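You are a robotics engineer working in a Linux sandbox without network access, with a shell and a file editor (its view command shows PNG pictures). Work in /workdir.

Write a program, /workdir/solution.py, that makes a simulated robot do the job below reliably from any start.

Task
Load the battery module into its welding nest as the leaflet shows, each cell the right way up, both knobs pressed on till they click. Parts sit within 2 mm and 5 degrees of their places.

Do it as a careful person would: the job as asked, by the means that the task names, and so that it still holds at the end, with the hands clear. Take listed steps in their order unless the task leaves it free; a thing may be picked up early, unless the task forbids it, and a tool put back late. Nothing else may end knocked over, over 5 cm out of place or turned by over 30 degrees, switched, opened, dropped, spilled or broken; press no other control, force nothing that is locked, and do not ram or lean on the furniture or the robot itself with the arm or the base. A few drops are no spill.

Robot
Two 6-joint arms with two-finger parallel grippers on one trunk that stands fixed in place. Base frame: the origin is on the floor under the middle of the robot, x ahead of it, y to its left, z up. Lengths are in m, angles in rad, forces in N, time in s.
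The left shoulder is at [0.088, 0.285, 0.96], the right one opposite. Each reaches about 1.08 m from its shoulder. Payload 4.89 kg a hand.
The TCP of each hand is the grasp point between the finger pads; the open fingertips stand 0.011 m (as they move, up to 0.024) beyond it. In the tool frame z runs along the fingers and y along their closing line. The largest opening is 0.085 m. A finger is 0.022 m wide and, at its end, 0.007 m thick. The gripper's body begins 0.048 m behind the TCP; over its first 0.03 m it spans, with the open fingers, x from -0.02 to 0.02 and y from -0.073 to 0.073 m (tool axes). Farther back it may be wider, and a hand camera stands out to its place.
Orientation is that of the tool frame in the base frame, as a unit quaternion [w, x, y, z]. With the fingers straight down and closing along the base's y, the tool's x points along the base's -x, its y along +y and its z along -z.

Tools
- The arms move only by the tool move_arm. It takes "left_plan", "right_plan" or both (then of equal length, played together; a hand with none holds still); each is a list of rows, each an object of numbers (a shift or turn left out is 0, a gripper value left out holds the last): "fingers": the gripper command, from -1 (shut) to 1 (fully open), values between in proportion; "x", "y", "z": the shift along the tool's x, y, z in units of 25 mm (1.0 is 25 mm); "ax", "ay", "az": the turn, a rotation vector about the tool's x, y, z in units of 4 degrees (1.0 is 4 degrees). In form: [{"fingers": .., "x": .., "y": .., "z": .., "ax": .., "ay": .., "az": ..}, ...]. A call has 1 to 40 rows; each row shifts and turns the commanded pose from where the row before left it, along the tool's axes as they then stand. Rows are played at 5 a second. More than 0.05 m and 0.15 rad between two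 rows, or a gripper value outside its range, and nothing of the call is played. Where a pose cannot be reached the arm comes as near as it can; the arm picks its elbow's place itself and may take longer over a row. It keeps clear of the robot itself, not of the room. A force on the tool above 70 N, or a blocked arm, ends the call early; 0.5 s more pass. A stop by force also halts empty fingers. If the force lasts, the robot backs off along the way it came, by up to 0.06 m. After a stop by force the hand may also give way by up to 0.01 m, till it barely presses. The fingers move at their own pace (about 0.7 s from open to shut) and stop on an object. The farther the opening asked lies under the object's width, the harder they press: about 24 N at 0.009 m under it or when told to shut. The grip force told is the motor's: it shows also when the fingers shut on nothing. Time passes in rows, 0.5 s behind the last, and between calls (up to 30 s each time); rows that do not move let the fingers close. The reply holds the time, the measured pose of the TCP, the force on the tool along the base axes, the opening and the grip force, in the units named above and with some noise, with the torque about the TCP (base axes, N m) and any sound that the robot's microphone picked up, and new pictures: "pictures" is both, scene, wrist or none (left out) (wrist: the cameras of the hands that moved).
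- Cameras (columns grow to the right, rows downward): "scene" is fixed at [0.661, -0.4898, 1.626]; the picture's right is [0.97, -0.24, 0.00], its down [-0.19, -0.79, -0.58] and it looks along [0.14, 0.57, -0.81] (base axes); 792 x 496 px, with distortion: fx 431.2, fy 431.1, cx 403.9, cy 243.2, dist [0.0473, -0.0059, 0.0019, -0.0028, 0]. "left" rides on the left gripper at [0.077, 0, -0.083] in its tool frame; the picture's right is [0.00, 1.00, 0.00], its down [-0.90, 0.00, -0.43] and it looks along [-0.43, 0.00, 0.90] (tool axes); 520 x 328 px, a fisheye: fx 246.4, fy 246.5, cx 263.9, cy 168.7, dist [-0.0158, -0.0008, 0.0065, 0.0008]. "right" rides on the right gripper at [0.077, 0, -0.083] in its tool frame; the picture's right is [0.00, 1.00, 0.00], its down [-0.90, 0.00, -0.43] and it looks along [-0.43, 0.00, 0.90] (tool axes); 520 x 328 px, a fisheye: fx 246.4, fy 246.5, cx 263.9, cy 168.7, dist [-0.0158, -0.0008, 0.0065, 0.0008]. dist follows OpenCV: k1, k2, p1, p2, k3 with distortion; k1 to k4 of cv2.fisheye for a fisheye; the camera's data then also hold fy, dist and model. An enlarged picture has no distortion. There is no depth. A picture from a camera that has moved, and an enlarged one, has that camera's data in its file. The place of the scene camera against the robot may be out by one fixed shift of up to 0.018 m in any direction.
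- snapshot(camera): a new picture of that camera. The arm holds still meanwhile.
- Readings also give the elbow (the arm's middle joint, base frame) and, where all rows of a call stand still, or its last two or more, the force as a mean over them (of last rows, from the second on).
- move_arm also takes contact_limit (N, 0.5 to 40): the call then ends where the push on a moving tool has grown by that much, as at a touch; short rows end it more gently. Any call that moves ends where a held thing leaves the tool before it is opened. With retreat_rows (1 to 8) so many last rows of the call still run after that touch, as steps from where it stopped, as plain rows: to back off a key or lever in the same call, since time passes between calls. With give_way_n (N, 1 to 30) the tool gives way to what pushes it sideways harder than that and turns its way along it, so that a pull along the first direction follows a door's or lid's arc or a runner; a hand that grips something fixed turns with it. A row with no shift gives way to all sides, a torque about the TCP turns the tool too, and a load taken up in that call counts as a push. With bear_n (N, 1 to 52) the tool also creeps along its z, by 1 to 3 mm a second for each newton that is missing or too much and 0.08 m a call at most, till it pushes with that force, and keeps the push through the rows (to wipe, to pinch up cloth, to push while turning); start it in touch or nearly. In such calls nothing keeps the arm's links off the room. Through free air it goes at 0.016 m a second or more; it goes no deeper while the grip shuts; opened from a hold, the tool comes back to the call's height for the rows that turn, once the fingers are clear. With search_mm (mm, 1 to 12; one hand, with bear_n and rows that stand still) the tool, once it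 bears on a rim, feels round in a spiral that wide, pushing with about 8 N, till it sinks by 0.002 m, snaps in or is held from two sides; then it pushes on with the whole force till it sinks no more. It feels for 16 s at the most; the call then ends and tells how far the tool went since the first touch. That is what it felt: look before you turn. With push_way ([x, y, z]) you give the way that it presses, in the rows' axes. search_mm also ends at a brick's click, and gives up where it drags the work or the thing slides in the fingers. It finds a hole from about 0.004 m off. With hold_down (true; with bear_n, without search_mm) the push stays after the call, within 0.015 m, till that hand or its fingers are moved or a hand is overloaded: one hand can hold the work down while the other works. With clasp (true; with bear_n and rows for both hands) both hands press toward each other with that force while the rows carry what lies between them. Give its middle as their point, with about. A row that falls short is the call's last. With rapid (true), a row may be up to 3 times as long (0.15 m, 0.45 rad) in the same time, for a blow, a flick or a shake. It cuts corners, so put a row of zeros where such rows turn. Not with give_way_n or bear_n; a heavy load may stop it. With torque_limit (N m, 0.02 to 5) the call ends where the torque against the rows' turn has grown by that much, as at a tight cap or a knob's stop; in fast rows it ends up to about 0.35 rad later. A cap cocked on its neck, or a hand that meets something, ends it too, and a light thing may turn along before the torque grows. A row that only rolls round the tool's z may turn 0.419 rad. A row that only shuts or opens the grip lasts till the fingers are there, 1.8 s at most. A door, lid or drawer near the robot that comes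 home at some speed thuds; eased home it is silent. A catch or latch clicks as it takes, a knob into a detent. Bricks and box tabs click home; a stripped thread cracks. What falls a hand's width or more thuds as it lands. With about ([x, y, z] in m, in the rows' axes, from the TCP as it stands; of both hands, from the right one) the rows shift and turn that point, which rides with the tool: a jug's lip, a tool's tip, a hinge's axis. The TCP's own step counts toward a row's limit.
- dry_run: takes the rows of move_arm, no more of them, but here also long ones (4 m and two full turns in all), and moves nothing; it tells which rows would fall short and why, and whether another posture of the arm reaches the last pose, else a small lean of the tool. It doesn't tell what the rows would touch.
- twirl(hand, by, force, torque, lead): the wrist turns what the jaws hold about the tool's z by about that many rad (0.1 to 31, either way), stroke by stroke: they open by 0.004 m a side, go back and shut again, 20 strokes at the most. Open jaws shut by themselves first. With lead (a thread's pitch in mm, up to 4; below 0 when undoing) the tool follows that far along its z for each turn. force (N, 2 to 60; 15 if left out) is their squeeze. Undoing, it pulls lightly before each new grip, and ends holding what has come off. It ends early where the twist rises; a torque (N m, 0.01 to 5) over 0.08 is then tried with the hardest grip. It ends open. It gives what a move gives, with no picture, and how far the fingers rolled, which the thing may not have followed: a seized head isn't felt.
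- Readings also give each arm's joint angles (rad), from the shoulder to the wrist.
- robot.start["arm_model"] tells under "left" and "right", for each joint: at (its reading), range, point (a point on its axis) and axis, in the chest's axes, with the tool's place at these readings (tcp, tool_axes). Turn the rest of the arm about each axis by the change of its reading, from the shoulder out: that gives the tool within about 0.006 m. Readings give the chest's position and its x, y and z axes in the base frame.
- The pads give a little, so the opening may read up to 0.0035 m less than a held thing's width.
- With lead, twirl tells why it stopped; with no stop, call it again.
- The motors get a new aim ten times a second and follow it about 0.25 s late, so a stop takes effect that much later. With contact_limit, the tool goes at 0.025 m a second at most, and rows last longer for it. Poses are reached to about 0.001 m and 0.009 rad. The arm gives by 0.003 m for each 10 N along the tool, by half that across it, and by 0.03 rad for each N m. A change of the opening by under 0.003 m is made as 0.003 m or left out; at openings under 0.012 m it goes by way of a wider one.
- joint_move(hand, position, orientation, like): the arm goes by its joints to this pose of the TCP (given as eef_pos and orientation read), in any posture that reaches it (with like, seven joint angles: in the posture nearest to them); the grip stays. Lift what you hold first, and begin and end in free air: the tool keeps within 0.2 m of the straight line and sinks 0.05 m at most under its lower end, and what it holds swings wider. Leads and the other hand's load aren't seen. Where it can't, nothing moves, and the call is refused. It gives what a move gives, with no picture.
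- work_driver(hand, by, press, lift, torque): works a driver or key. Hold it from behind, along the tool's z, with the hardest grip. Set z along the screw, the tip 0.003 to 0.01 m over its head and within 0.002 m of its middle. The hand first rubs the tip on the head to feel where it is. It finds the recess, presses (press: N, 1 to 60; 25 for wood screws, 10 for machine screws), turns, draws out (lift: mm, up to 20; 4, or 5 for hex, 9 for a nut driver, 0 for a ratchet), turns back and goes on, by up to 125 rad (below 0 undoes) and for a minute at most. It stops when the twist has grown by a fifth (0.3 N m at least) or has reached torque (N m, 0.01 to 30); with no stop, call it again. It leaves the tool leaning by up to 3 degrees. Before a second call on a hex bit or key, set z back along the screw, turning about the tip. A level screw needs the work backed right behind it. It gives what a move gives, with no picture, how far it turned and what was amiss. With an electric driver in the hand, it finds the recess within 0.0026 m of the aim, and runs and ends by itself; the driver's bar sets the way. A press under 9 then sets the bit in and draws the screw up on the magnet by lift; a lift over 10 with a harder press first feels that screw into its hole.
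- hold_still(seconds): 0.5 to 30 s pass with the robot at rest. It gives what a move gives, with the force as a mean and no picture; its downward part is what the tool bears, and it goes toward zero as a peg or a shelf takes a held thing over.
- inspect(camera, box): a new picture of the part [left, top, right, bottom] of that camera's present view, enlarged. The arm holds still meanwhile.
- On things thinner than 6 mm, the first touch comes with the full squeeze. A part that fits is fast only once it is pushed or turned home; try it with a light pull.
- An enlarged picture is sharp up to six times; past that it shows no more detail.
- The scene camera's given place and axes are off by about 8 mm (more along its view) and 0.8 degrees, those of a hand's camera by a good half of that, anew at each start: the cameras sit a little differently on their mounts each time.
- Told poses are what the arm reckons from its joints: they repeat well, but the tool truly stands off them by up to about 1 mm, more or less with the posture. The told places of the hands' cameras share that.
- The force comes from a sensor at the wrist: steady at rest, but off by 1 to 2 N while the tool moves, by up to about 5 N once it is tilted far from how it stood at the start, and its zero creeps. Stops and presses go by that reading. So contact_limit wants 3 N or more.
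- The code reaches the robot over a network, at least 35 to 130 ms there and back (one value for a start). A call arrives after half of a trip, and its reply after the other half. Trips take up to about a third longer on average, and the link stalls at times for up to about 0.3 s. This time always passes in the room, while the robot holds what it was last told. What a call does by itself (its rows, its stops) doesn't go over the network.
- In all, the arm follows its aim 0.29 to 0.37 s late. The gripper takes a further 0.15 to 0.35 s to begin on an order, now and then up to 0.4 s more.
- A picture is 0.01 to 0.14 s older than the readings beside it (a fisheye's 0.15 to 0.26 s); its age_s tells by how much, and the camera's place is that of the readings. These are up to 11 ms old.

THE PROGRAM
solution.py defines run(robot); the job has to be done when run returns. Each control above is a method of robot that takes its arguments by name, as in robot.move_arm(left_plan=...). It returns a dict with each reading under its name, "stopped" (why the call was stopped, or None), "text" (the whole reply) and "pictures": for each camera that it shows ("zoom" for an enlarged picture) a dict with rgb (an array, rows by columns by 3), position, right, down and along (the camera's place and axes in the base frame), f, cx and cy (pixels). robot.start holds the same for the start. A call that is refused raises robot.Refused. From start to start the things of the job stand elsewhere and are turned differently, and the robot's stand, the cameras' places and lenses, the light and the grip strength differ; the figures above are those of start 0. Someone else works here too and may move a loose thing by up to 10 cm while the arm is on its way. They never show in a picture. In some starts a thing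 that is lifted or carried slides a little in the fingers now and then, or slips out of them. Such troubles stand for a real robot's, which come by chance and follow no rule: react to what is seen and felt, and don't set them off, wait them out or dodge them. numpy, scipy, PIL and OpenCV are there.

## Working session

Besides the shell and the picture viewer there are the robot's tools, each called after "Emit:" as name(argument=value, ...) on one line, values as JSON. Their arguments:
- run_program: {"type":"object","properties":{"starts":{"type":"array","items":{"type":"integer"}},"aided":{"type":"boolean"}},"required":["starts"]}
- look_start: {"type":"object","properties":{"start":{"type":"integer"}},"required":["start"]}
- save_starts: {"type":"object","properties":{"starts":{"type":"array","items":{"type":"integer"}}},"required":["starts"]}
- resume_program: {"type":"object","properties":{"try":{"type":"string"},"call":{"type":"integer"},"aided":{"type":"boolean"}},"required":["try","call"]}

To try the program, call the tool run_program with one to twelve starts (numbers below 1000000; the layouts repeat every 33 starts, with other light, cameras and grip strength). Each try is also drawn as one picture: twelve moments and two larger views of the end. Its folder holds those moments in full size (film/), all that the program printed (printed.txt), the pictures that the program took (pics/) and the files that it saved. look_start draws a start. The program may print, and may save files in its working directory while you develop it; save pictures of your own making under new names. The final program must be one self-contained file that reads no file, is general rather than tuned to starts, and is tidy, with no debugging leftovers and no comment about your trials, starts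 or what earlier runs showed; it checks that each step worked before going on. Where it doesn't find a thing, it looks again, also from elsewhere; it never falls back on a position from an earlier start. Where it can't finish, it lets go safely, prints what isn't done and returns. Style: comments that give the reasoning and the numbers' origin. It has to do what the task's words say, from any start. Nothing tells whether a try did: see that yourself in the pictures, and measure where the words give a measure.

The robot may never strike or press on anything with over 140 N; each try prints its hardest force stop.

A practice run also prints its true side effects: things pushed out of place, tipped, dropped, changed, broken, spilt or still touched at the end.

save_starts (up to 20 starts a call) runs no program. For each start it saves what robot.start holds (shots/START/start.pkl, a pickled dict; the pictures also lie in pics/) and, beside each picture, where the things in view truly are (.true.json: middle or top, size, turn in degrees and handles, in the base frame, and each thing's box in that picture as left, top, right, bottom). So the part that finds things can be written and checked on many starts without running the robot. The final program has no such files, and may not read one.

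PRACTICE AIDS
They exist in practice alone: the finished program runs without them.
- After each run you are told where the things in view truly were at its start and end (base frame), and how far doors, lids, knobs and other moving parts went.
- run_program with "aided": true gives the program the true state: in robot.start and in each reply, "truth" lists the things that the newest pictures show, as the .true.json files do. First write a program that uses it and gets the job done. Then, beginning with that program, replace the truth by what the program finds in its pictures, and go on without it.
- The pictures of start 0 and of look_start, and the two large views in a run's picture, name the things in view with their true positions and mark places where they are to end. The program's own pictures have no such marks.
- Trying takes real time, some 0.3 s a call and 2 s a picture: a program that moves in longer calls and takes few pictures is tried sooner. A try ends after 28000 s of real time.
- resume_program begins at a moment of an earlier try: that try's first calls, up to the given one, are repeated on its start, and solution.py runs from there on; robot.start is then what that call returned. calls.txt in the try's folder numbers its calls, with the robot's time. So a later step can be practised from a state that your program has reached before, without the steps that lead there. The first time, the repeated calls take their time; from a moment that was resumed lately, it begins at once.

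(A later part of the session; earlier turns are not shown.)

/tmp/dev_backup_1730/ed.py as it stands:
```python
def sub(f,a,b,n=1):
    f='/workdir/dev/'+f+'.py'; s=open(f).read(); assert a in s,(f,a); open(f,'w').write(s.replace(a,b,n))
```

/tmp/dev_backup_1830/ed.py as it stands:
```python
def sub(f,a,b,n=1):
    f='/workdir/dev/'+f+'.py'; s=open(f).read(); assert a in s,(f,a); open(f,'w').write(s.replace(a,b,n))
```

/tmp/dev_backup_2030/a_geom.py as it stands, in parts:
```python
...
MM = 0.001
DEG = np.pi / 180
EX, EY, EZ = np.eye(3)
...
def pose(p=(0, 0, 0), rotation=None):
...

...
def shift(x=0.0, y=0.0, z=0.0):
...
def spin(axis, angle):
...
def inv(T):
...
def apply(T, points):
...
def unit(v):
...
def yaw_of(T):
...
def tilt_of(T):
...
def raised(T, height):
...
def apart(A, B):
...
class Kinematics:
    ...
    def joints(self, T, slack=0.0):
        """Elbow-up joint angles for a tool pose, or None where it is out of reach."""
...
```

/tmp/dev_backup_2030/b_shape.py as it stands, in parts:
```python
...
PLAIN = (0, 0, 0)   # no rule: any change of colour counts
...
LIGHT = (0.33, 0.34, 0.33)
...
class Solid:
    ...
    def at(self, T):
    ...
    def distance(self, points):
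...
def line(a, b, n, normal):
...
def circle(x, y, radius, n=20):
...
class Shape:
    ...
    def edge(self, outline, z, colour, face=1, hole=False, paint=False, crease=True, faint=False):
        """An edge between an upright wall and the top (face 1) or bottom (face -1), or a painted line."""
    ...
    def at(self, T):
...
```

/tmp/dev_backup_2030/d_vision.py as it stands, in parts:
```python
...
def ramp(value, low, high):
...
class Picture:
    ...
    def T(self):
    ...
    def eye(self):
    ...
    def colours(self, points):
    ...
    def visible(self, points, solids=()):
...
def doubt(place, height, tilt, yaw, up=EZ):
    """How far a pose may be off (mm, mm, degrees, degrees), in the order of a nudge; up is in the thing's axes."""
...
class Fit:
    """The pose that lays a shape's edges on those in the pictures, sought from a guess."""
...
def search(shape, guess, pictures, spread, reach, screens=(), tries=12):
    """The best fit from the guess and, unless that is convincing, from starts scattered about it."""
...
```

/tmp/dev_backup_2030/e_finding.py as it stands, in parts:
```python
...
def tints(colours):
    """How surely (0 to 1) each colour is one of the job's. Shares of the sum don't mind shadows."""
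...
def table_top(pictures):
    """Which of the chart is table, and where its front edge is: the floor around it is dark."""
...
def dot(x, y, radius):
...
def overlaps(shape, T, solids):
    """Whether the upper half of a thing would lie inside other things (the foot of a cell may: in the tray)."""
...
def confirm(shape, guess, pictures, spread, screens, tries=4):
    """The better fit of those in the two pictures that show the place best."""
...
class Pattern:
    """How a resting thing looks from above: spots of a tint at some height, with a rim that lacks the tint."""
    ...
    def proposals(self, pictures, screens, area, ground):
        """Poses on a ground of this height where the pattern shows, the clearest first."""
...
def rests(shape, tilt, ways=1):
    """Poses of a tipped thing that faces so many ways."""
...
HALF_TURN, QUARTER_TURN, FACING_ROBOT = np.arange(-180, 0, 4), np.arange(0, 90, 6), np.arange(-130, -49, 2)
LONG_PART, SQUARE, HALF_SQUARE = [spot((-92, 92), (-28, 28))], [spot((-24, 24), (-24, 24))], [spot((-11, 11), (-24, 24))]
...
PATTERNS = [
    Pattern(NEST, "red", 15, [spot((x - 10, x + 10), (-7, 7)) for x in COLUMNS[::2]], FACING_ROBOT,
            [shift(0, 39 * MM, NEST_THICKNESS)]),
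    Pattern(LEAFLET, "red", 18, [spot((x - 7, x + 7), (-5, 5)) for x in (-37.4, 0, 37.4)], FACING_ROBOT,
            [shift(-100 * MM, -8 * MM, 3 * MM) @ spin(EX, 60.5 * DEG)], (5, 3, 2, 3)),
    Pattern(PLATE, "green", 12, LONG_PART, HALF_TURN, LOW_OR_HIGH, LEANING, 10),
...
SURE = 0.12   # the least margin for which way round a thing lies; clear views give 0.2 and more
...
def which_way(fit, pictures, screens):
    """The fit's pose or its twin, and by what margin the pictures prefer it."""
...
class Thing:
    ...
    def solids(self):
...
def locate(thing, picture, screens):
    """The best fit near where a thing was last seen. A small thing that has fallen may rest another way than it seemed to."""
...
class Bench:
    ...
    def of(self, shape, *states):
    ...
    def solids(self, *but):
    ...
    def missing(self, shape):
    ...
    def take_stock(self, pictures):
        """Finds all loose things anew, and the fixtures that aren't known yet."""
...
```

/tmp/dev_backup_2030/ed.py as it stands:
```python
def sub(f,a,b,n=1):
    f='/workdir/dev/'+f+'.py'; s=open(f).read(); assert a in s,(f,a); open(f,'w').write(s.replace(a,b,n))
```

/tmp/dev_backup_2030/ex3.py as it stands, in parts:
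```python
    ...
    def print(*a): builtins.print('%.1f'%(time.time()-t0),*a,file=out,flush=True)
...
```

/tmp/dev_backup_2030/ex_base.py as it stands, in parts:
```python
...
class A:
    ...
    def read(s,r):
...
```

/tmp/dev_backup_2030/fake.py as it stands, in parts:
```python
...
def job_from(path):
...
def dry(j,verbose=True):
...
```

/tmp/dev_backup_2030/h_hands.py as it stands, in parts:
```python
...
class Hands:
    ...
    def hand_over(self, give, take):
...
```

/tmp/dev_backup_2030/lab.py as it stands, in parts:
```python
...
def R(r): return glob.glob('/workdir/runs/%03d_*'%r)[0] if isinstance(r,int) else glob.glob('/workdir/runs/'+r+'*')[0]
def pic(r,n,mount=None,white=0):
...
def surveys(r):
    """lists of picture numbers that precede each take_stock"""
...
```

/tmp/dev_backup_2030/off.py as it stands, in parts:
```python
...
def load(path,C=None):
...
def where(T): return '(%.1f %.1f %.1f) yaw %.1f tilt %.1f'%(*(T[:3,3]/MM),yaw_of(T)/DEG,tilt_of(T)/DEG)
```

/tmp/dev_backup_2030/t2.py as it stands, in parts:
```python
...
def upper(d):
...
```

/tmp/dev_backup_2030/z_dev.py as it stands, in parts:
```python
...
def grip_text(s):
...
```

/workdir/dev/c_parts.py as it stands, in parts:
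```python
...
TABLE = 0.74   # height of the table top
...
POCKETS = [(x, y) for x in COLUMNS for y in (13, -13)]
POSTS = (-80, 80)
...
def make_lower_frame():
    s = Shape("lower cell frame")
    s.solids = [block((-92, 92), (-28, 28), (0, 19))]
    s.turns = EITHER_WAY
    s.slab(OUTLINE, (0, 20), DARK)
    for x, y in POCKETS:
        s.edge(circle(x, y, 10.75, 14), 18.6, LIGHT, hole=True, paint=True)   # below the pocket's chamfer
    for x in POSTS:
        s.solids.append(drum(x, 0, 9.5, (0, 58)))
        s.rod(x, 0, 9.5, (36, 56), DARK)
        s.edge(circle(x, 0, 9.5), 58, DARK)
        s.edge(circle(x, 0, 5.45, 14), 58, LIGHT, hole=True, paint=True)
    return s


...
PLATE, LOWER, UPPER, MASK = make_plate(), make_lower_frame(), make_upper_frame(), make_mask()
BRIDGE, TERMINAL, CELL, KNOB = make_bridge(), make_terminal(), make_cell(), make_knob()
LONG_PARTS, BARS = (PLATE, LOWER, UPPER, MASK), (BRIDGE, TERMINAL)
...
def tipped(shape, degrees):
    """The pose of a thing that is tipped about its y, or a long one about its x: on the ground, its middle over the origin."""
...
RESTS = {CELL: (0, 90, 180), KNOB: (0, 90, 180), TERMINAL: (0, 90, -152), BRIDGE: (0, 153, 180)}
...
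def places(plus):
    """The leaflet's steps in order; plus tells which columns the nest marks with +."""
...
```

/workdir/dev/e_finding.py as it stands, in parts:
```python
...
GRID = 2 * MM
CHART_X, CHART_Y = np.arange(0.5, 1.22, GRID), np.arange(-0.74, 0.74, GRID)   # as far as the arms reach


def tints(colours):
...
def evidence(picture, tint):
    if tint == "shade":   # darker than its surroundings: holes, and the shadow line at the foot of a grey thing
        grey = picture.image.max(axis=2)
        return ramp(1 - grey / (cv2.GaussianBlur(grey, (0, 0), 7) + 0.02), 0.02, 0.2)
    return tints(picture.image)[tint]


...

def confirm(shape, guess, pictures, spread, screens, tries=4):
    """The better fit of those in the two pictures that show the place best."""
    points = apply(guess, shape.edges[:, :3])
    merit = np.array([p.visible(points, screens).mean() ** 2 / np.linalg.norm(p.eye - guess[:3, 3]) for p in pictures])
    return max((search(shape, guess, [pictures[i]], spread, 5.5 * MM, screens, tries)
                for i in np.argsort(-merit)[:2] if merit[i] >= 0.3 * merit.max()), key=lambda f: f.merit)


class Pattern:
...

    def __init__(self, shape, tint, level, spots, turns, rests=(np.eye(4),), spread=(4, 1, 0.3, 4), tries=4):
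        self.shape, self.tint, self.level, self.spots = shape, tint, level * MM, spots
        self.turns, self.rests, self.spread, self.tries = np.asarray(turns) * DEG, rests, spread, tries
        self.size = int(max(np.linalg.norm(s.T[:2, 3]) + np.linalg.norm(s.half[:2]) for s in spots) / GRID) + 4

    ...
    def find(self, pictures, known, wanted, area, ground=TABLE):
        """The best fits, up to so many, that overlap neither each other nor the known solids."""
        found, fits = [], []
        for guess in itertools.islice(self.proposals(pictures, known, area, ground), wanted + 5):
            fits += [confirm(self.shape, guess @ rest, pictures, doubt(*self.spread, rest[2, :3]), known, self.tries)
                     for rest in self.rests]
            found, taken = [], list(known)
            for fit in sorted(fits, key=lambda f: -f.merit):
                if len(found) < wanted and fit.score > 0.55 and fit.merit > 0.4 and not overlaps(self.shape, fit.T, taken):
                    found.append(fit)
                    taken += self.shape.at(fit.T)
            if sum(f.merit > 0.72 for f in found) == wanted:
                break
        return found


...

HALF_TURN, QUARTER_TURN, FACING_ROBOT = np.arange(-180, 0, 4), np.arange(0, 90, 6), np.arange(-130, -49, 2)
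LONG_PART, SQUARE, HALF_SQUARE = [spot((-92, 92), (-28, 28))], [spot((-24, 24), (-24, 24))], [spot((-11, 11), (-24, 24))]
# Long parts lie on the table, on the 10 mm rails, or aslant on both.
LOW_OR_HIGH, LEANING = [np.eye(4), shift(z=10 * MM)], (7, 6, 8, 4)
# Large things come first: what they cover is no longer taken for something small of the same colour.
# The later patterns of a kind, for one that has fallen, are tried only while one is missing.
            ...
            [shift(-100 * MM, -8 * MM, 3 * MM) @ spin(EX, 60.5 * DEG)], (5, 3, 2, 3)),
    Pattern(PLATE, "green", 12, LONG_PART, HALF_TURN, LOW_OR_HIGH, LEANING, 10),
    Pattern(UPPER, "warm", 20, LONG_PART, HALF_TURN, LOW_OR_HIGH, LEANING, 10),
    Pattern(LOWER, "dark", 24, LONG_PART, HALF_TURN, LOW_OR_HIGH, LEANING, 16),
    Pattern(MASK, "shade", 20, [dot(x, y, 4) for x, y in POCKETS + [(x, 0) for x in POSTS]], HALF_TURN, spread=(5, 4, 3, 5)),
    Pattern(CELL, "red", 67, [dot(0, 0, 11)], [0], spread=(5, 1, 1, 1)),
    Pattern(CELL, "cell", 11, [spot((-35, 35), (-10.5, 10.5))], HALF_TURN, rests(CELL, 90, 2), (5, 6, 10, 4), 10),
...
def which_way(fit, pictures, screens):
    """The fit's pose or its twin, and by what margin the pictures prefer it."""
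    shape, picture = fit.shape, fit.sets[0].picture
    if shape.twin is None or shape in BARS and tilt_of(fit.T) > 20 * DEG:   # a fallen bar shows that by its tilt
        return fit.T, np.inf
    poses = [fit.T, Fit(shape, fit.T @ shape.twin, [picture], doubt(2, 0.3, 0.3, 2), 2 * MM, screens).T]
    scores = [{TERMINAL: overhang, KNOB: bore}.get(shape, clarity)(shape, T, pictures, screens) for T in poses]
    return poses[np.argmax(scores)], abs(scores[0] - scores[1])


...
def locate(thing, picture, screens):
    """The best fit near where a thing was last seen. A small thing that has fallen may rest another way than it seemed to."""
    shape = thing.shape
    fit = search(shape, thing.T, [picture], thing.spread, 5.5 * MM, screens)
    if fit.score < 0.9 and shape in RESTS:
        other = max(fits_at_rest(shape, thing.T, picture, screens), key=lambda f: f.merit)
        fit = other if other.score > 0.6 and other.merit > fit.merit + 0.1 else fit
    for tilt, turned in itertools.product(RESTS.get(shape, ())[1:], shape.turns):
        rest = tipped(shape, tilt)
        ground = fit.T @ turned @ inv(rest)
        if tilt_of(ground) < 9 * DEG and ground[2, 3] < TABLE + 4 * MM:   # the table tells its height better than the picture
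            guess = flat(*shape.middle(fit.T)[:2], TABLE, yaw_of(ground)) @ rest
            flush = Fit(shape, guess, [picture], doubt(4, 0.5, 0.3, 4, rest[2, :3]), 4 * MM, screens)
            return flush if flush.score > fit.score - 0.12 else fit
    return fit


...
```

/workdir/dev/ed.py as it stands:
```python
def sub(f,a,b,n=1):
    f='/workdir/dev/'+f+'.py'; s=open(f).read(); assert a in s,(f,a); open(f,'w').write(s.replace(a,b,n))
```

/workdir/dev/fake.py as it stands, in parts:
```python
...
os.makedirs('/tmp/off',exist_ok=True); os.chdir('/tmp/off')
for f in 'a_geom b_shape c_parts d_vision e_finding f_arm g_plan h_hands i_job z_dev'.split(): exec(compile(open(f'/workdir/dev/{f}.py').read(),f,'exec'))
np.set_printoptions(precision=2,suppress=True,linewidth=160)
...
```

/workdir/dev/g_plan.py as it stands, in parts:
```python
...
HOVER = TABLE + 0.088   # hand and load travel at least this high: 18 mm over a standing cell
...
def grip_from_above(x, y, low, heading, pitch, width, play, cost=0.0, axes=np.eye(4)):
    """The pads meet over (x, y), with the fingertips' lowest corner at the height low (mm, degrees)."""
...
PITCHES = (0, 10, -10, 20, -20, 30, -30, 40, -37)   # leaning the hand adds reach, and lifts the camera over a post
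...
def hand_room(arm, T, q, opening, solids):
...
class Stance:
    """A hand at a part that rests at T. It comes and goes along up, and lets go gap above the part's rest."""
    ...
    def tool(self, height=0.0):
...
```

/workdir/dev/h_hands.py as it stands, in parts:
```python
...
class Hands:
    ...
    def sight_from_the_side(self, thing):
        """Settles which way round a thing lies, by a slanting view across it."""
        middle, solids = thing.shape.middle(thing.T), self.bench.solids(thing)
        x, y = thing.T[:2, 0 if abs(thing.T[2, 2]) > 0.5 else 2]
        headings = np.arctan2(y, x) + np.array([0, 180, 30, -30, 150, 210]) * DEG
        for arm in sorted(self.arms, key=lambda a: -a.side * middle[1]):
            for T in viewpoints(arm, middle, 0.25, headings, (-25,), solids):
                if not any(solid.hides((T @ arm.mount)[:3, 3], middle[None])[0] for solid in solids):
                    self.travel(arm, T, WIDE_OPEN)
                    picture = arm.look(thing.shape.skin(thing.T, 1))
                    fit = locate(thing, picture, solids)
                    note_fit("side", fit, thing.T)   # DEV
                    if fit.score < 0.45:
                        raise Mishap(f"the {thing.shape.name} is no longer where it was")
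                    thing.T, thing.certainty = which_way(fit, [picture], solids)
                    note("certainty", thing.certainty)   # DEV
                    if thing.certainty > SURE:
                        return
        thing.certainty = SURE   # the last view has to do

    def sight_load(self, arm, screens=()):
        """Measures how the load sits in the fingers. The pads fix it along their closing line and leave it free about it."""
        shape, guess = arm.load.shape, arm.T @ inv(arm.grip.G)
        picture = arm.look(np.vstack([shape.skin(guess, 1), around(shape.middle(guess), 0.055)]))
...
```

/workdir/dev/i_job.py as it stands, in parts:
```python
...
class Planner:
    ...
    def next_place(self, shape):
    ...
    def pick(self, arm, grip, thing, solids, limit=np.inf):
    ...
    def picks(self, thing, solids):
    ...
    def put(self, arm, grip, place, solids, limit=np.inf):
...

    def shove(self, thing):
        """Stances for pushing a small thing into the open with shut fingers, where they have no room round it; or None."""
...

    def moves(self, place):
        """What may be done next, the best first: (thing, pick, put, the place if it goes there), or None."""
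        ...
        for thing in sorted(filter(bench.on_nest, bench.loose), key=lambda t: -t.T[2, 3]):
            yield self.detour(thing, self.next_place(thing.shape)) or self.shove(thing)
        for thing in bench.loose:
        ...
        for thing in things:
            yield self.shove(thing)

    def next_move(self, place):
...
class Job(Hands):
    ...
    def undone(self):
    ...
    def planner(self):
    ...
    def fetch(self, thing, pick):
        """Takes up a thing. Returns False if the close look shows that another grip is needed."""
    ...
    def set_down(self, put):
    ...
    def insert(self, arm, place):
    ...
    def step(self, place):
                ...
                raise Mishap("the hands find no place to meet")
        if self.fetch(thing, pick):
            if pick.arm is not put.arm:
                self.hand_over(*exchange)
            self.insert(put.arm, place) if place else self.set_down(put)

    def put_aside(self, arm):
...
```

```bash
cd /workdir; export OPENBLAS_NUM_THREADS=1; cat > /tmp/e1.py <<'E'
exec(open('dev/ed.py').read())
sub('c_parts','''paint=True)   # below the pocket's chamfer
''','''paint=True)   # below the pocket's chamfer
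        s.edge(circle(x, y, 11, 14), 0, PLAIN, face=-1, hole=True, paint=True)
''')
sub('c_parts','''        s.edge(circle(x, 0, 5.45, 14), 58, LIGHT, hole=True, paint=True)
''','''        for z, face in ((58, 1), (0, -1)):
            s.edge(circle(x, 0, 5.45, 14), z, LIGHT, face, hole=True, paint=True)
''')
sub('c_parts','''    for x, y in POCKETS:
        s.edge(circle(x, y, 4, 12), 20, LIGHT, hole=True, paint=True)
    for x in POSTS:
        s.edge(circle(x, 0, 5.3, 14), 20, PLAIN, hole=True, paint=True)
''','''    for x, y in POCKETS:
        s.edge(circle(x, y, 4, 12), 20, LIGHT, hole=True, paint=True)
        s.edge(circle(x, y, 3.8, 8), 0, LIGHT, face=-1, hole=True, paint=True)
    for x, (z, face) in itertools.product(POSTS, ((20, 1), (15, -1))):
        s.edge(circle(x, 0, 5.3, 14), z, PLAIN, face, hole=True, paint=True)
''')
sub('e_finding','''spread=(4, 1, 0.3, 4), tries=4):
        self.shape, self.tint, self.level, self.spots = shape, tint, level * MM, spots
''','''spread=(4, 1, 0.3, 4), tries=4, least=0.4):
        self.shape, self.tint, self.level, self.spots, self.least = shape, tint, level * MM, spots, least
''')
sub('e_finding','''fit.score > 0.55 and fit.merit > 0.4 and not overlaps''','''fit.score > 0.55 and fit.merit > self.least and not overlaps''')
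sub('e_finding','''            if sum(f.merit > 0.72 for f in found) == wanted:''','''            if sum(f.merit > CONVINCING for f in found) == wanted:''')
sub('e_finding','''# as far as the arms reach
''','''# as far as the arms reach
CONVINCING = 0.72   # the merit of a fit in plain view; a part that lies another way up than thought gets 0.67 at most
''')
sub('e_finding','''HALF_TURN, QUARTER_TURN, FACING''','''def long_part(shape, tint, level, spots, tilts, heights=(0, 10), spread=(7, 6, 8, 4), tries=10):
    """A long part lies on the table, on the 10 mm rails, or aslant on both. Unless that is plain to see, it may have tumbled."""
    upright = [shift(z=height * MM) for height in heights]
    tumbled = [rest for tilt in tilts for rest in rests(shape, tilt, 1 if tilt == 180 else 2)]
    return [Pattern(shape, tint, level, spots, HALF_TURN, upright, spread, tries, CONVINCING),
            Pattern(shape, tint, level, spots, HALF_TURN, upright + tumbled, (7, 6, 8, 4), tries)]


HALF_TURN, QUARTER_TURN, FACING''')
sub('e_finding','''# Long parts lie on the table, on the 10 mm rails, or aslant on both.
LOW_OR_HIGH, LEANING = [np.eye(4), shift(z=10 * MM)], (7, 6, 8, 4)
''','')
sub('e_finding','''    Pattern(PLATE, "green", 12, LONG_PART, HALF_TURN, LOW_OR_HIGH, LEANING, 10),
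    Pattern(UPPER, "warm", 20, LONG_PART, HALF_TURN, LOW_OR_HIGH, LEANING, 10),
    Pattern(LOWER, "dark", 24, LONG_PART, HALF_TURN, LOW_OR_HIGH, LEANING, 16),
    Pattern(MASK, "shade", 20, [dot(x, y, 4) for x, y in POCKETS + [(x, 0) for x in POSTS]], HALF_TURN, spread=(5, 4, 3, 5)),
''','''    *long_part(PLATE, "green", 12, LONG_PART, [22]),
    *long_part(UPPER, "warm", 20, LONG_PART, [22, 90]),
    *long_part(LOWER, "dark", 24, LONG_PART, [22, 90, 116, 180], tries=16),
    *long_part(MASK, "shade", 20, [dot(x, y, 4) for x, y in POCKETS + [(x, 0) for x in POSTS]], [22, 55, 180], [0], (5, 4, 3, 5)),
    Pattern(MASK, "warm", 18, [dot(x, y, 7) for x, y in POCKETS], HALF_TURN, rests(MASK, 55, 2) + rests(MASK, 180), (7, 6, 8, 4), 10),
''')
E
python3 /tmp/e1.py; cat > /tmp/c4.py <<'E'
exec(open('/workdir/dev/lab.py').read())
note=lambda *a:None
cases=[('029_start90',-1,[[130,132,134,136,139,141,143,145],[148,150,152,154,157,159,161,163]]),('029_start92',-1,[[128,130,132,134,137,139,141,143],[146,148,150,152,155,157,159,161]]),
 ('032_start97',-1,[[111,113,115,117,120,122,124,126],[129,131,133,135,138,140,142,144]]),('028_start93',-1,[[473,475,477,479,482,484,486,488],[491,493,495,497,499,501,504,506],[508,510,513,515,517,519,522,524]])]
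for r,k,rounds in cases[int(sys.argv[1])::2]:
  for ns in rounds:
    j=job_from(sorted(glob.glob(R(r)+'/meta/*.state'))[k]); b=j.bench
    truth={t.shape:t.T for t in b.things}; t0=time.time()
    ps=[pic(r,n) for n in ns]; b.take_stock(ps)
    for s in (UPPER,LOWER,MASK):
        for t in b.of(s,'loose'): 
            f=confirm(s,t.T,ps,t.spread,b.solids(t),0)
            print(r,s.name[:7],where(t.T),'%.2f %.2f sure %.2f'%(f.score,f.merit,t.certainty),'| truth',where(truth[s]) if s in truth else '')
    print('   missing',{p.shape.name for p in PATTERNS if b.missing(p.shape)},'%.0fs'%(time.time()-t0),flush=True)
E
python3 /tmp/c4.py 0 > /tmp/o0 2>&1 & python3 /tmp/c4.py 1 > /tmp/o1 2>&1; wait; cat /tmp/o0 /tmp/o1
```

```text
029_start90 upper c (710.7 358.5 746.2) yaw 44.5 tilt 1.1 0.97 0.46 sure 0.01 | truth (712.5 358.7 756.4) yaw 44.5 tilt 179.9
029_start90 lower c (712.0 351.9 747.9) yaw -134.4 tilt 3.9 0.60 0.53 sure inf | truth (634.5 -280.0 797.8) yaw -90.1 tilt 180.0
029_start90 welding (712.7 142.7 761.4) yaw -90.2 tilt 177.9 0.77 0.77 sure inf | truth (713.9 141.5 760.2) yaw 89.7 tilt 180.0
   missing set() 71s
029_start90 upper c (711.3 361.0 739.8) yaw 44.3 tilt 4.4 0.77 0.71 sure 0.00 | truth (712.5 358.7 756.4) yaw 44.5 tilt 179.9
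029_start90 lower c (634.5 -280.5 795.9) yaw -90.3 tilt 178.9 0.78 0.74 sure inf | truth (634.5 -280.0 797.8) yaw -90.1 tilt 180.0
029_start90 welding (712.9 142.4 761.4) yaw -90.1 tilt 179.1 0.94 0.94 sure inf | truth (713.9 141.5 760.2) yaw 89.7 tilt 180.0
   missing set() 59s
032_start97 upper c (714.5 -40.9 740.1) yaw -89.6 tilt 0.0 0.93 0.93 sure 0.09 | truth (715.1 -40.8 740.1) yaw -89.5 tilt 0.0
032_start97 lower c (737.0 390.3 766.7) yaw 179.9 tilt 89.8 0.87 0.84 sure inf | truth (736.4 389.9 769.0) yaw 179.7 tilt 91.2
032_start97 welding (635.9 -40.3 739.9) yaw -90.1 tilt 0.0 0.99 0.99 sure inf | truth (636.6 -40.0 739.8) yaw 90.0 tilt 0.0
   missing set() 22s
032_start97 upper c (714.7 -41.2 740.1) yaw -89.5 tilt 0.0 0.85 0.80 sure 0.12 | truth (715.1 -40.8 740.1) yaw -89.5 tilt 0.0
032_start97 lower c (736.4 387.9 780.3) yaw 180.0 tilt 108.2 0.74 0.74 sure inf | truth (736.4 389.9 769.0) yaw 179.7 tilt 91.2
032_start97 welding (636.1 -40.3 740.0) yaw -90.1 tilt 0.0 0.98 0.98 sure inf | truth (636.6 -40.0 739.8) yaw 90.0 tilt 0.0
   missing set() 28s
029_start92 upper c (696.8 316.8 740.0) yaw -134.5 tilt 0.0 0.67 0.63 sure 0.00 | truth (697.3 319.1 756.8) yaw 45.4 tilt 180.0
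029_start92 lower c (896.3 399.0 798.7) yaw -45.3 tilt 179.1 0.79 0.75 sure inf | truth (896.4 399.2 798.3) yaw 134.8 tilt 180.0
029_start92 welding (693.6 159.0 759.9) yaw -135.3 tilt 178.0 0.80 0.80 sure inf | truth (695.7 158.4 760.0) yaw -135.2 tilt 180.0
   missing set() 34s
029_start92 upper c (695.2 320.1 744.3) yaw 45.5 tilt 4.0 0.81 0.76 sure 0.01 | truth (697.3 319.1 756.8) yaw 45.4 tilt 180.0
029_start92 lower c (896.6 398.9 798.1) yaw -45.2 tilt 179.6 0.77 0.74 sure inf | truth (896.4 399.2 798.3) yaw 134.8 tilt 180.0
029_start92 welding (694.2 158.3 761.5) yaw -135.4 tilt 178.9 0.79 0.79 sure inf | truth (695.7 158.4 760.0) yaw -135.2 tilt 180.0
   missing set() 32s
028_start93 welding (695.1 -613.0 758.5) yaw 0.2 tilt 71.8 0.60 0.60 sure inf | truth 
   missing set() 17s
028_start93 welding (689.7 533.1 759.8) yaw -180.0 tilt 73.8 0.59 0.59 sure inf | truth 
   missing set() 15s
028_start93 welding (743.2 149.0 770.4) yaw -100.6 tilt 57.0 0.64 0.64 sure inf | truth 
   missing set() 32s
```

```bash
cd /workdir; export OPENBLAS_NUM_THREADS=1; cat > /tmp/e1.py <<'E'
exec(open('dev/ed.py').read())
sub('e_finding','''def confirm(''','''def genuine(fit, tint, screens):
    """The long parts' outline also fits one another and the table's edge: the mask has to show its holes, the others their colour."""
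    picture = fit.sets[0].picture
    if fit.shape is MASK:
        return abs(unit(picture.eye - fit.T[:3, 3]) @ fit.T[:3, 2]) > 0.25
    corners = apply(fit.T @ fit.shape.solids[0].T, np.array(list(itertools.product((-82, -72, 72, 82), (-18, 18), [0]))) * MM)
    shown = tints(picture.colours(corners))[tint][picture.visible(corners, screens)]
    return shown.sum() >= 0.4 * len(shown)


def confirm(''')
sub('e_finding','''                if len(found) < wanted and fit.score > 0.55 and fit.merit > self.least and not overlaps(self.shape, fit.T, taken):
''','''                if (len(found) < wanted and fit.score > 0.55 and fit.merit > self.least and not overlaps(self.shape, fit.T, taken)
                        and (self.shape not in LONG_PARTS or genuine(fit, self.tint, known))):
''')
E
python3 /tmp/e1.py; cat > /tmp/c5.py <<'E'
exec(open('/workdir/dev/lab.py').read())
note=lambda *a:None
r='028_start93'; T0=np.load('/tmp/mask93.npy')
for ns in [[473,475,477,479,482,484,486,488],[491,493,495,497,499,501,504,506],[508,510,513,515,517,519,522,524]]:
    b=job_from(sorted(glob.glob(R(r)+'/meta/*.state'))[-1]).bench
    ps=[pic(r,n) for n in ns]; table,_=table_top(ps); known=b.solids()
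    for pat in [p for p in PATTERNS if p.shape is MASK][1:]:
        gs=list(itertools.islice(pat.proposals(ps,known,table,TABLE),12))
        print(pat.tint,[(int(g[0,3]/MM),int(g[1,3]/MM),int(yaw_of(g)/DEG)) for g in gs])
        for g in gs:
            if apart(g,T0)<0.05: print('   ',[(int(tilt_of(f.T)/DEG),round(f.merit,2),round(apart(f.T,T0)/MM)) for f in (confirm(MASK,g@rest,ps,doubt(*pat.spread,rest[2,:3]),known,pat.tries) for rest in pat.rests)])
    print('  at truth',[(p.number,round(Fit(MASK,T0,[p],doubt(3,3,3,3)).merit,2)) for p in ps if p.visible(T0[None,:3,3])[0]])
E
python3 /tmp/c5.py
```

```text
shade [(708, 156, -100), (670, -625, -180), (884, -265, -180), (924, 570, -180), (752, 178, -96), (642, 542, -180), (712, -651, -180), (602, -557, -88), (716, 542, -180), (830, -239, -180), (832, 542, -180), (770, -267, -180)]
    [(1, np.float64(0.17), 42), (22, np.float64(0.18), 32), (23, np.float64(0.21), 43), (53, np.float64(0.18), 17), (52, np.float64(0.23), 56), (178, np.float64(0.17), 37)]
    [(0, np.float64(0.18), 35), (23, np.float64(0.29), 36), (22, np.float64(0.32), 12), (53, np.float64(0.29), 36), (65, np.float64(0.3), 14), (178, np.float64(0.19), 9)]
warm []
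  at truth [(482, np.float64(0.75)), (488, np.float64(0.75))]
shade [(642, 544, -180), (670, -621, -180), (884, 544, -180), (716, 544, -180), (604, -555, -88), (832, 544, -180), (782, 570, -180), (936, 544, -180), (602, 506, -92), (732, -621, -180), (604, -505, -88), (782, -621, -180)]
warm []
  at truth []
shade [(708, 156, -100), (872, -59, -88), (918, 544, -180), (752, 178, -96), (642, 546, -180), (876, 570, -180), (1068, 266, -19), (834, 544, -180), (1002, 150, -80), (696, 572, -180), (576, -569, -88), (1038, -33, -80)]
    [(0, np.float64(0.18), 42), (22, np.float64(0.15), 32), (21, np.float64(0.15), 46), (53, np.float64(0.2), 16), (57, np.float64(0.24), 48), (176, np.float64(0.19), 35)]
    [(1, np.float64(0.19), 32), (23, np.float64(0.19), 32), (19, np.float64(0.21), 28), (54, np.float64(0.22), 19), (59, np.float64(0.2), 17), (176, np.float64(0.22), 6)]
warm []
  at truth [(510, np.float64(0.78)), (519, np.float64(0.64))]
```

```bash
cd /workdir; export OPENBLAS_NUM_THREADS=1; cat > /tmp/e1.py <<'E'
exec(open('dev/ed.py').read())
sub('e_finding','''    if tint == "shade":   # darker than its surroundings: holes, and the shadow line at the foot of a grey thing
        grey = picture.image.max(axis=2)
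        return ramp(1 - grey / (cv2.GaussianBlur(grey, (0, 0), 7) + 0.02), 0.02, 0.2)
''','''    if tint == "hole":   # darker than its surroundings in every direction, unlike an edge or a shadow line
        grey = picture.image.max(axis=2)
        strokes = (cv2.line(np.zeros((23, 23), np.uint8), (x, y), (22 - x, 22 - y), 1) for i in (0, 5, 11, 17) for x, y in ((i, 0), (22, i)))
        filled = np.min([cv2.morphologyEx(grey, cv2.MORPH_CLOSE, stroke) for stroke in strokes], axis=0)
        return ramp(1 - grey / (filled + 0.02), 0.06, 0.25)
''')
sub('e_finding','MASK, "shade"','MASK, "hole"')
E
python3 /tmp/e1.py; python3 - <<'E'
s=open('/tmp/c5.py').read()
s=s.replace("for ns in [[473,475,477,479,482,484,486,488],[491,493,495,497,499,501,504,506],[508,510,513,515,517,519,522,524]]:","print(surveys(r)[-3:]);NS=sorted(int(os.path.basename(f)[:4]) for f in glob.glob(R(r)+'/meta/*.pkl')); NS=[n for n in NS if n>471]\nfor ns in (NS[:8],NS[8:16],NS[16:24],NS[24:32]):")
s=s.replace("round(f.merit,2)","int(100*f.merit)").replace("round(Fit(MASK,T0,[p],doubt(3,3,3,3)).merit,2)","int(100*Fit(MASK,T0,[p],doubt(3,3,3,3)).merit)")
s+="\n    print([(p.number,(p.eye/MM).astype(int).tolist()) for p in ps[4:]])"
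open('/tmp/c5.py','w').write(s)
E
python3 /tmp/c5.py
```

```text
[[951, 953, 955, 957, 960, 962, 964, 966], [969, 971, 973, 975, 978, 980, 982, 984], [987, 989, 991, 993, 996, 998, 1000, 1002]]
hole [(708, 156, -100), (726, 102, -88)]
    [(1, 17, 42), (22, 17, 32), (23, 20, 43), (53, 18, 17), (52, 23, 56), (178, 17, 37)]
warm []
  at truth [(482, 75), (488, 75)]
[(482, [684, 379, 1166]), (484, [798, 408, 1131]), (486, [797, 117, 1130]), (488, [684, 86, 1167])]
hole []
warm []
  at truth []
[(499, [822, -148, 1139]), (501, [715, -148, 1178]), (504, [714, 438, 1167]), (506, [826, 438, 1130])]
hole [(708, 156, -100), (734, 206, -104)]
    [(0, 18, 42), (22, 15, 32), (21, 14, 46), (53, 19, 16), (57, 24, 48), (176, 18, 35)]
warm []
  at truth [(510, 78), (519, 63)]
[(517, [794, -119, 1140]), (519, [686, -92, 1178]), (522, [685, 495, 1167]), (524, [798, 466, 1131])]
hole [(708, 156, -100), (712, 100, -112), (744, 200, -112), (768, 60, -24)]
    [(0, 17, 40), (22, 13, 32), (22, 16, 46), (51, 17, 19), (58, 38, 47), (177, 17, 36)]
warm []
  at truth [(528, 82), (540, 76)]
[(535, [795, -177, 1139]), (537, [685, -205, 1177]), (540, [683, 379, 1167]), (542, [798, 408, 1130])]
```

```bash
cd /workdir; export OPENBLAS_NUM_THREADS=1; cat > /tmp/e1.py <<'E'
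exec(open('dev/ed.py').read())
sub('e_finding','''[22, 55, 180], [0], (5, 4, 3, 5)),
''','''[22, 180], [0], (5, 4, 3, 5)),
    Pattern(MASK, "hole", 26, [dot(x, 0.6 * y, 4) for x, y in POCKETS], HALF_TURN, rests(MASK, 55, 2), (7, 4, 5, 4), 16),
''')
E
python3 /tmp/e1.py; sed -i 's/\[1:\]:/[2:3]:/; s/(NS\[:8\],NS\[8:16\],NS\[16:24\],NS\[24:32\])/[NS[:8]]+surveys(r)[-3:]/; s/print(surveys(r)\[-3:\]);//' /tmp/c5.py; python3 /tmp/c5.py | grep -v "^\[("
```

```text
hole [(728, 152, -100), (720, 102, -100), (876, 130, -164), (840, 92, -136), (734, 206, -96), (724, 50, -84), (876, 180, -180), (876, 344, -12), (752, 90, -40), (804, 136, -15)]
    [(55, 83, 1), (57, 33, 35)]
  at truth [(482, 75), (488, 75)]
hole [(728, 152, -100), (716, 102, -104), (734, 204, -96), (826, 116, -164), (876, 130, -164), (732, 256, -84), (698, 52, -112), (750, 88, -40)]
    [(55, 82, 2), (55, 46, 32)]
  at truth [(966, 80)]
hole [(728, 152, -100), (736, 204, -100), (716, 102, -104), (876, 132, -164), (826, 118, -164), (876, 182, -180), (850, 232, -180), (758, 252, -112), (824, 182, -180)]
    [(55, 82, 2), (51, 30, 31)]
  at truth [(975, 64), (984, 82)]
hole [(728, 152, -100), (720, 100, -96), (876, 130, -164), (838, 92, -136), (734, 204, -96), (876, 344, -12), (724, 48, -84), (876, 180, -180), (824, 356, -15), (1024, -9, -80)]
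    [(55, 76, 1), (57, 34, 35)]
  at truth [(996, 73), (1002, 76)]
```

```bash
cd /workdir; export OPENBLAS_NUM_THREADS=1; cat > /tmp/e1.py <<'E'
exec(open('dev/ed.py').read())
sub('e_finding','''    if shape.twin is None or shape in BARS and tilt_of(fit.T) > 20 * DEG:   # a fallen bar shows that by its tilt
        return fit.T, np.inf
''','''    # A fallen bar shows that by its tilt, and a tumbled frame is looked at again once it is upright.
    if shape.twin is None or shape is not KNOB and tilt_of(fit.T) > (20 if shape in BARS else 60) * DEG:
        return fit.T, np.inf
''')
sub('h_hands','''        middle, solids = thing.shape.middle(thing.T), self.bench.solids(thing)
''','''        middle, solids, margins = thing.shape.middle(thing.T), self.bench.solids(thing), [thing.certainty]
''')
sub('h_hands','''                    if thing.certainty > SURE:
                        return
        thing.certainty = SURE   # the last view has to do
''','''                    if thing.certainty > SURE:
                        return
                    margins.append(thing.certainty)
        if thing.shape is UPPER and max(margins) < SURE / 2:   # its walls show from no side, so it lies on them
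            thing.T = thing.T @ tipped(UPPER, 180)
        thing.certainty = SURE   # the last view has to do
''')
s=open('dev/i_job.py').read()
a=s.index('    def shove(self, thing):'); b=s.index('    def moves(self, place):')
s=s[:a]+'''    def stroke(self, thing, tips, along, length):
        """Stances between which shut fingers push a thing this far, their tips starting from the point tips; or None."""
        solids, path = self.bench.solids(thing), [pose(along * s) @ thing.T for s in np.linspace(0, length, 12)]
        azimuth = np.arctan2(along[1], along[0]) / DEG
        for pitch, heading, arm in itertools.product(PITCHES, (90, -90, 0, 180, 45, -45, 135, -135), self.arms):
            grip = grip_from_above(*tips / MM, azimuth + heading, pitch, 0, 0, axes=inv(thing.T))
            steps = ((T, arm.model.joints(T @ grip.G)) for T in [*path, raised(thing.T, HOVER - TABLE)])
            if all(q is not None and hand_room(arm, T @ grip.G, q, 0, solids + thing.shape.at(T)) > 0 for T, q in steps):
                return (thing, *(Stance(arm, grip, T, 0, 0, EZ, HOVER - TABLE) for T in (path[0], path[-1])), None)
        return None

    def shove(self, thing):
        """A stroke that pushes a small thing into the open, where the fingers have no room round it; or None."""
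        bench, shape = self.bench, thing.shape
        solids, skin, middle = bench.solids(thing), shape.skin(thing.T), shape.middle(thing.T)
        ground = skin[:, 2].min()
        if shape not in RESTS or skin[:, 2].max() > ground + 0.03:   # a standing cell would fall over
            return None
        for length, azimuth in itertools.product((0.04, 0.07, 0.11, 0.16), sorted(range(0, 360, 15), key=lambda a: abs(a - 180))):
            along = spin(EZ, azimuth * DEG)[:3, 0]
            path = [skin + along * s for s in np.linspace(0, length, 12)[1:]]
            if (distance(path[-1], solids).min() < 6 * MM or path[-1][:, 0].min() < bench.front + 0.03
                    or any(distance(points + 2 * MM * EZ, solids).min() < 0 for points in path)):
                continue
            x, y, _ = middle + along * (((skin - middle) @ along).min() - 0.017)   # 4 mm clear of the shut fingers
            move = self.stroke(thing, np.array([x, y, ground + 1.5 * MM]), along, length)
            if move and any(pick.cost < 3 for pick in self.picks(Thing(shape, move[2].T, "loose"), solids)):
                return move
        return None

    def tip(self, thing):
        """A stroke that tips a long part from its long side back onto its underside; or None."""
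        body, along = thing.shape.solids[0].at(thing.T), -unit(thing.T[:3, 2] * (1, 1, 0))
        middle, skin = body.T[:3, 3], body.skin(4 * MM)
        if thing.shape not in LONG_PARTS or abs(thing.T[2, 1]) < 0.5 or middle[0] + 0.05 * along[0] < self.bench.front + 0.02:
            return None
        low = min(skin[:, 2].max() - 0.014, TABLE + 0.04)   # pushed this high, it tips before it slides
        back = ((skin[skin[:, 2] > low - 4 * MM] - middle) @ along).min()
        # It falls by itself within 55 mm of the touch; the fingers start up to 12 mm clear of it.
        strokes = (self.stroke(thing, np.r_[(middle + along * (back - clear))[:2], low], along, length)
                   for clear in (0.025, 0.017) for length in (0.075, 0.05, 0.03))
        return next(filter(None, strokes), None)

'''+s[b:]
open('dev/i_job.py','w').write(s)
sub('i_job','''self.next_place(thing.shape)) or self.shove(thing)''','''self.next_place(thing.shape)) or self.shove(thing) or self.tip(thing)''')
sub('i_job','''            yield self.shove(thing)
''','''            yield self.shove(thing) or self.tip(thing)
''')
sub('i_job','''        if self.fetch(thing, pick):
            if pick.arm is not put.arm:
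                self.hand_over(*exchange)
            self.insert(put.arm, place) if place else self.set_down(put)
''','''        if not self.fetch(thing, pick):
            return
        if pick.arm is not put.arm:
            self.hand_over(*exchange)
            if thing.shape is UPPER:   # which way round it lies didn't show from below
                thing.certainty = 0
                return self.put_aside(put.arm)
        self.insert(put.arm, place) if place else self.set_down(put)
''')
E
python3 /tmp/e1.py; cat > /tmp/c6.py <<'E'
exec(open('/workdir/dev/lab.py').read())
note=lambda *a:None
for r in ('029_start90','029_start92'):
    L=open(R(r)+'/log.txt').read(); j=job_from(sorted(glob.glob(R(r)+'/meta/*.state'))[-1]); b=j.bench; t=b.of(UPPER)[0]
    th=Thing(UPPER,t.T@inv(tipped(UPPER,180)),'loose'); out=[]
    for n in re.findall(r'EXP view upper.* (\d+)',L):
        p=pic(r,int(n)); f=locate(th,p,b.solids(t)); out.append('%.2f/%.3f'%(f.score,which_way(f,[p],b.solids(t))[1]))
    print(r,out)
    t0=time.time(); dry(j,False); print(time.time()-t0)
for r,s,T in (('032_start97',LOWER,None),('028_start93',MASK,np.load('/tmp/mask93.npy'))):
    j=job_from(sorted(glob.glob(R(r)+'/meta/*.state'))[-1])
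    if T is not None: j.bench.things.append(Thing(s,T,'loose'))
    if s is LOWER: j.places[0].thing=True
    t0=time.time(); m=j.planner.next_move(j.undone[0]); print(m[1].arm.name,grip_text(m[1]),where(m[1].tool()),where(m[2].tool()),where(m[0].T),time.time()-t0)
E
python3 /tmp/c6.py
```

```text
029_start90 ['0.44/0.032', '0.49/0.008', '0.53/0.021', '0.71/0.001']
DETOUR bridge bus bar at insulating plate: (929.3 -25.3 740.0) yaw 165.6 tilt 0.0 -> (634.0 -99.8 740.0) yaw 89.7 tilt 0.0 r G(-0 8 29) pitch -25 heading -104 open 18 gap 0.0 cost 1.00+1.65 || r heading 180 open 18 gap 0.0 cost 1.00+0.46 14.5s
32.67704725265503
029_start92 ['0.46/0.023', '0.44/0.040', '0.43/0.017', '0.68/0.001']
DETOUR terminal bus bar at insulating plate: (934.0 80.3 740.0) yaw 1.8 tilt 0.0 -> (716.0 -61.2 740.0) yaw -44.8 tilt 0.0 l G(1 -0 30) pitch -20 heading -178 open 36 gap 0.0 cost 1.14+0.42 || l heading 135 open 36 gap 0.0 cost 1.14+0.37 16.7s
40.15939736366272Traceback (most recent call last):
  File "/tmp/c6.py", line 14, in <module>
    t0=time.time(); m=j.planner.next_move(j.undone[0]); print(m[1].arm.name,grip_text(m[1]),where(m[1].tool()),where(m[2].tool()),where(m[0].T),time.time()-t0)
                      ~~~~~~~~~~~~~~~~~~~^^^^^^^^^^^^^
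  File "i_job", line 178, in next_move
  File "i_job", line 160, in moves
IndexError: list index out of range
```

```bash
cd /workdir; export OPENBLAS_NUM_THREADS=1; cat > /tmp/e1.py <<'E'
exec(open('dev/ed.py').read())
sub('e_finding','''    if fit.score < 0.9 and shape in RESTS:
''','''    if fit.score < 0.75 and shape is UPPER:   # upside down, on its walls, it looks much the same but lies 4 mm higher
        fit = max(fit, search(shape, raised(thing.T, 4 * MM), [picture], doubt(4, 2, 1, 3), 5.5 * MM, screens), key=lambda f: f.merit)
    if fit.score < 0.9 and shape in RESTS:
''')
sub('h_hands','''        middle, solids, margins = thing.shape.middle(thing.T), self.bench.solids(thing), [thing.certainty]
''','''        middle, solids, blanks = thing.shape.middle(thing.T), self.bench.solids(thing), 0
''')
sub('h_hands','''                    if thing.certainty > SURE:
                        return
                    margins.append(thing.certainty)
        if thing.shape is UPPER and max(margins) < SURE / 2:   # its walls show from no side, so it lies on them
            thing.T = thing.T @ tipped(UPPER, 180)
''','''                    blanks += fit.score > 0.65 and thing.certainty < SURE / 2
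                    if thing.shape is UPPER and blanks == 3:   # in plain view, yet without walls: it lies on them
                        thing.T, thing.certainty = thing.T @ shift(z=12 * MM) @ spin(EX, np.pi), np.inf
                    if thing.certainty > SURE:
                        return
''')
E
python3 /tmp/e1.py; sed -i 's/    t0=time.time(); dry.*//; s/if s is LOWER: j.places\[0\].thing=True/if s is LOWER: j.bench.of(PLATE)[0].state="placed"; j.bench.of(PLATE)[0].T=j.bench.nest; j.places[0].thing=True/' /tmp/c6.py;  python3 /tmp/c6.py
```

```text
029_start90 ['0.54/0.163', '0.67/0.011', '0.64/0.030', '0.82/0.001']
029_start92 ['0.52/0.070', '0.68/0.014', '0.67/0.058', '0.83/0.007']
left G(82 -9 58) pitch 60 heading -73 open 33 gap 0.0 cost 4.44+0.99 (818.3 447.5 776.8) yaw -73.1 tilt 118.3 (627.1 98.2 797.9) yaw -169.9 tilt 150.0 (736.4 389.9 769.0) yaw 179.7 tilt 91.2 25.799309492111206
left G(0 16 56) pitch 0 heading 79 open 12 gap 0.0 cost 0.00+0.00 (707.2 155.8 801.3) yaw 79.5 tilt 180.0 (780.9 142.1 801.3) yaw 79.5 tilt 180.0 (743.8 149.0 756.6) yaw -100.4 tilt 55.7 4.0903332233428955
```

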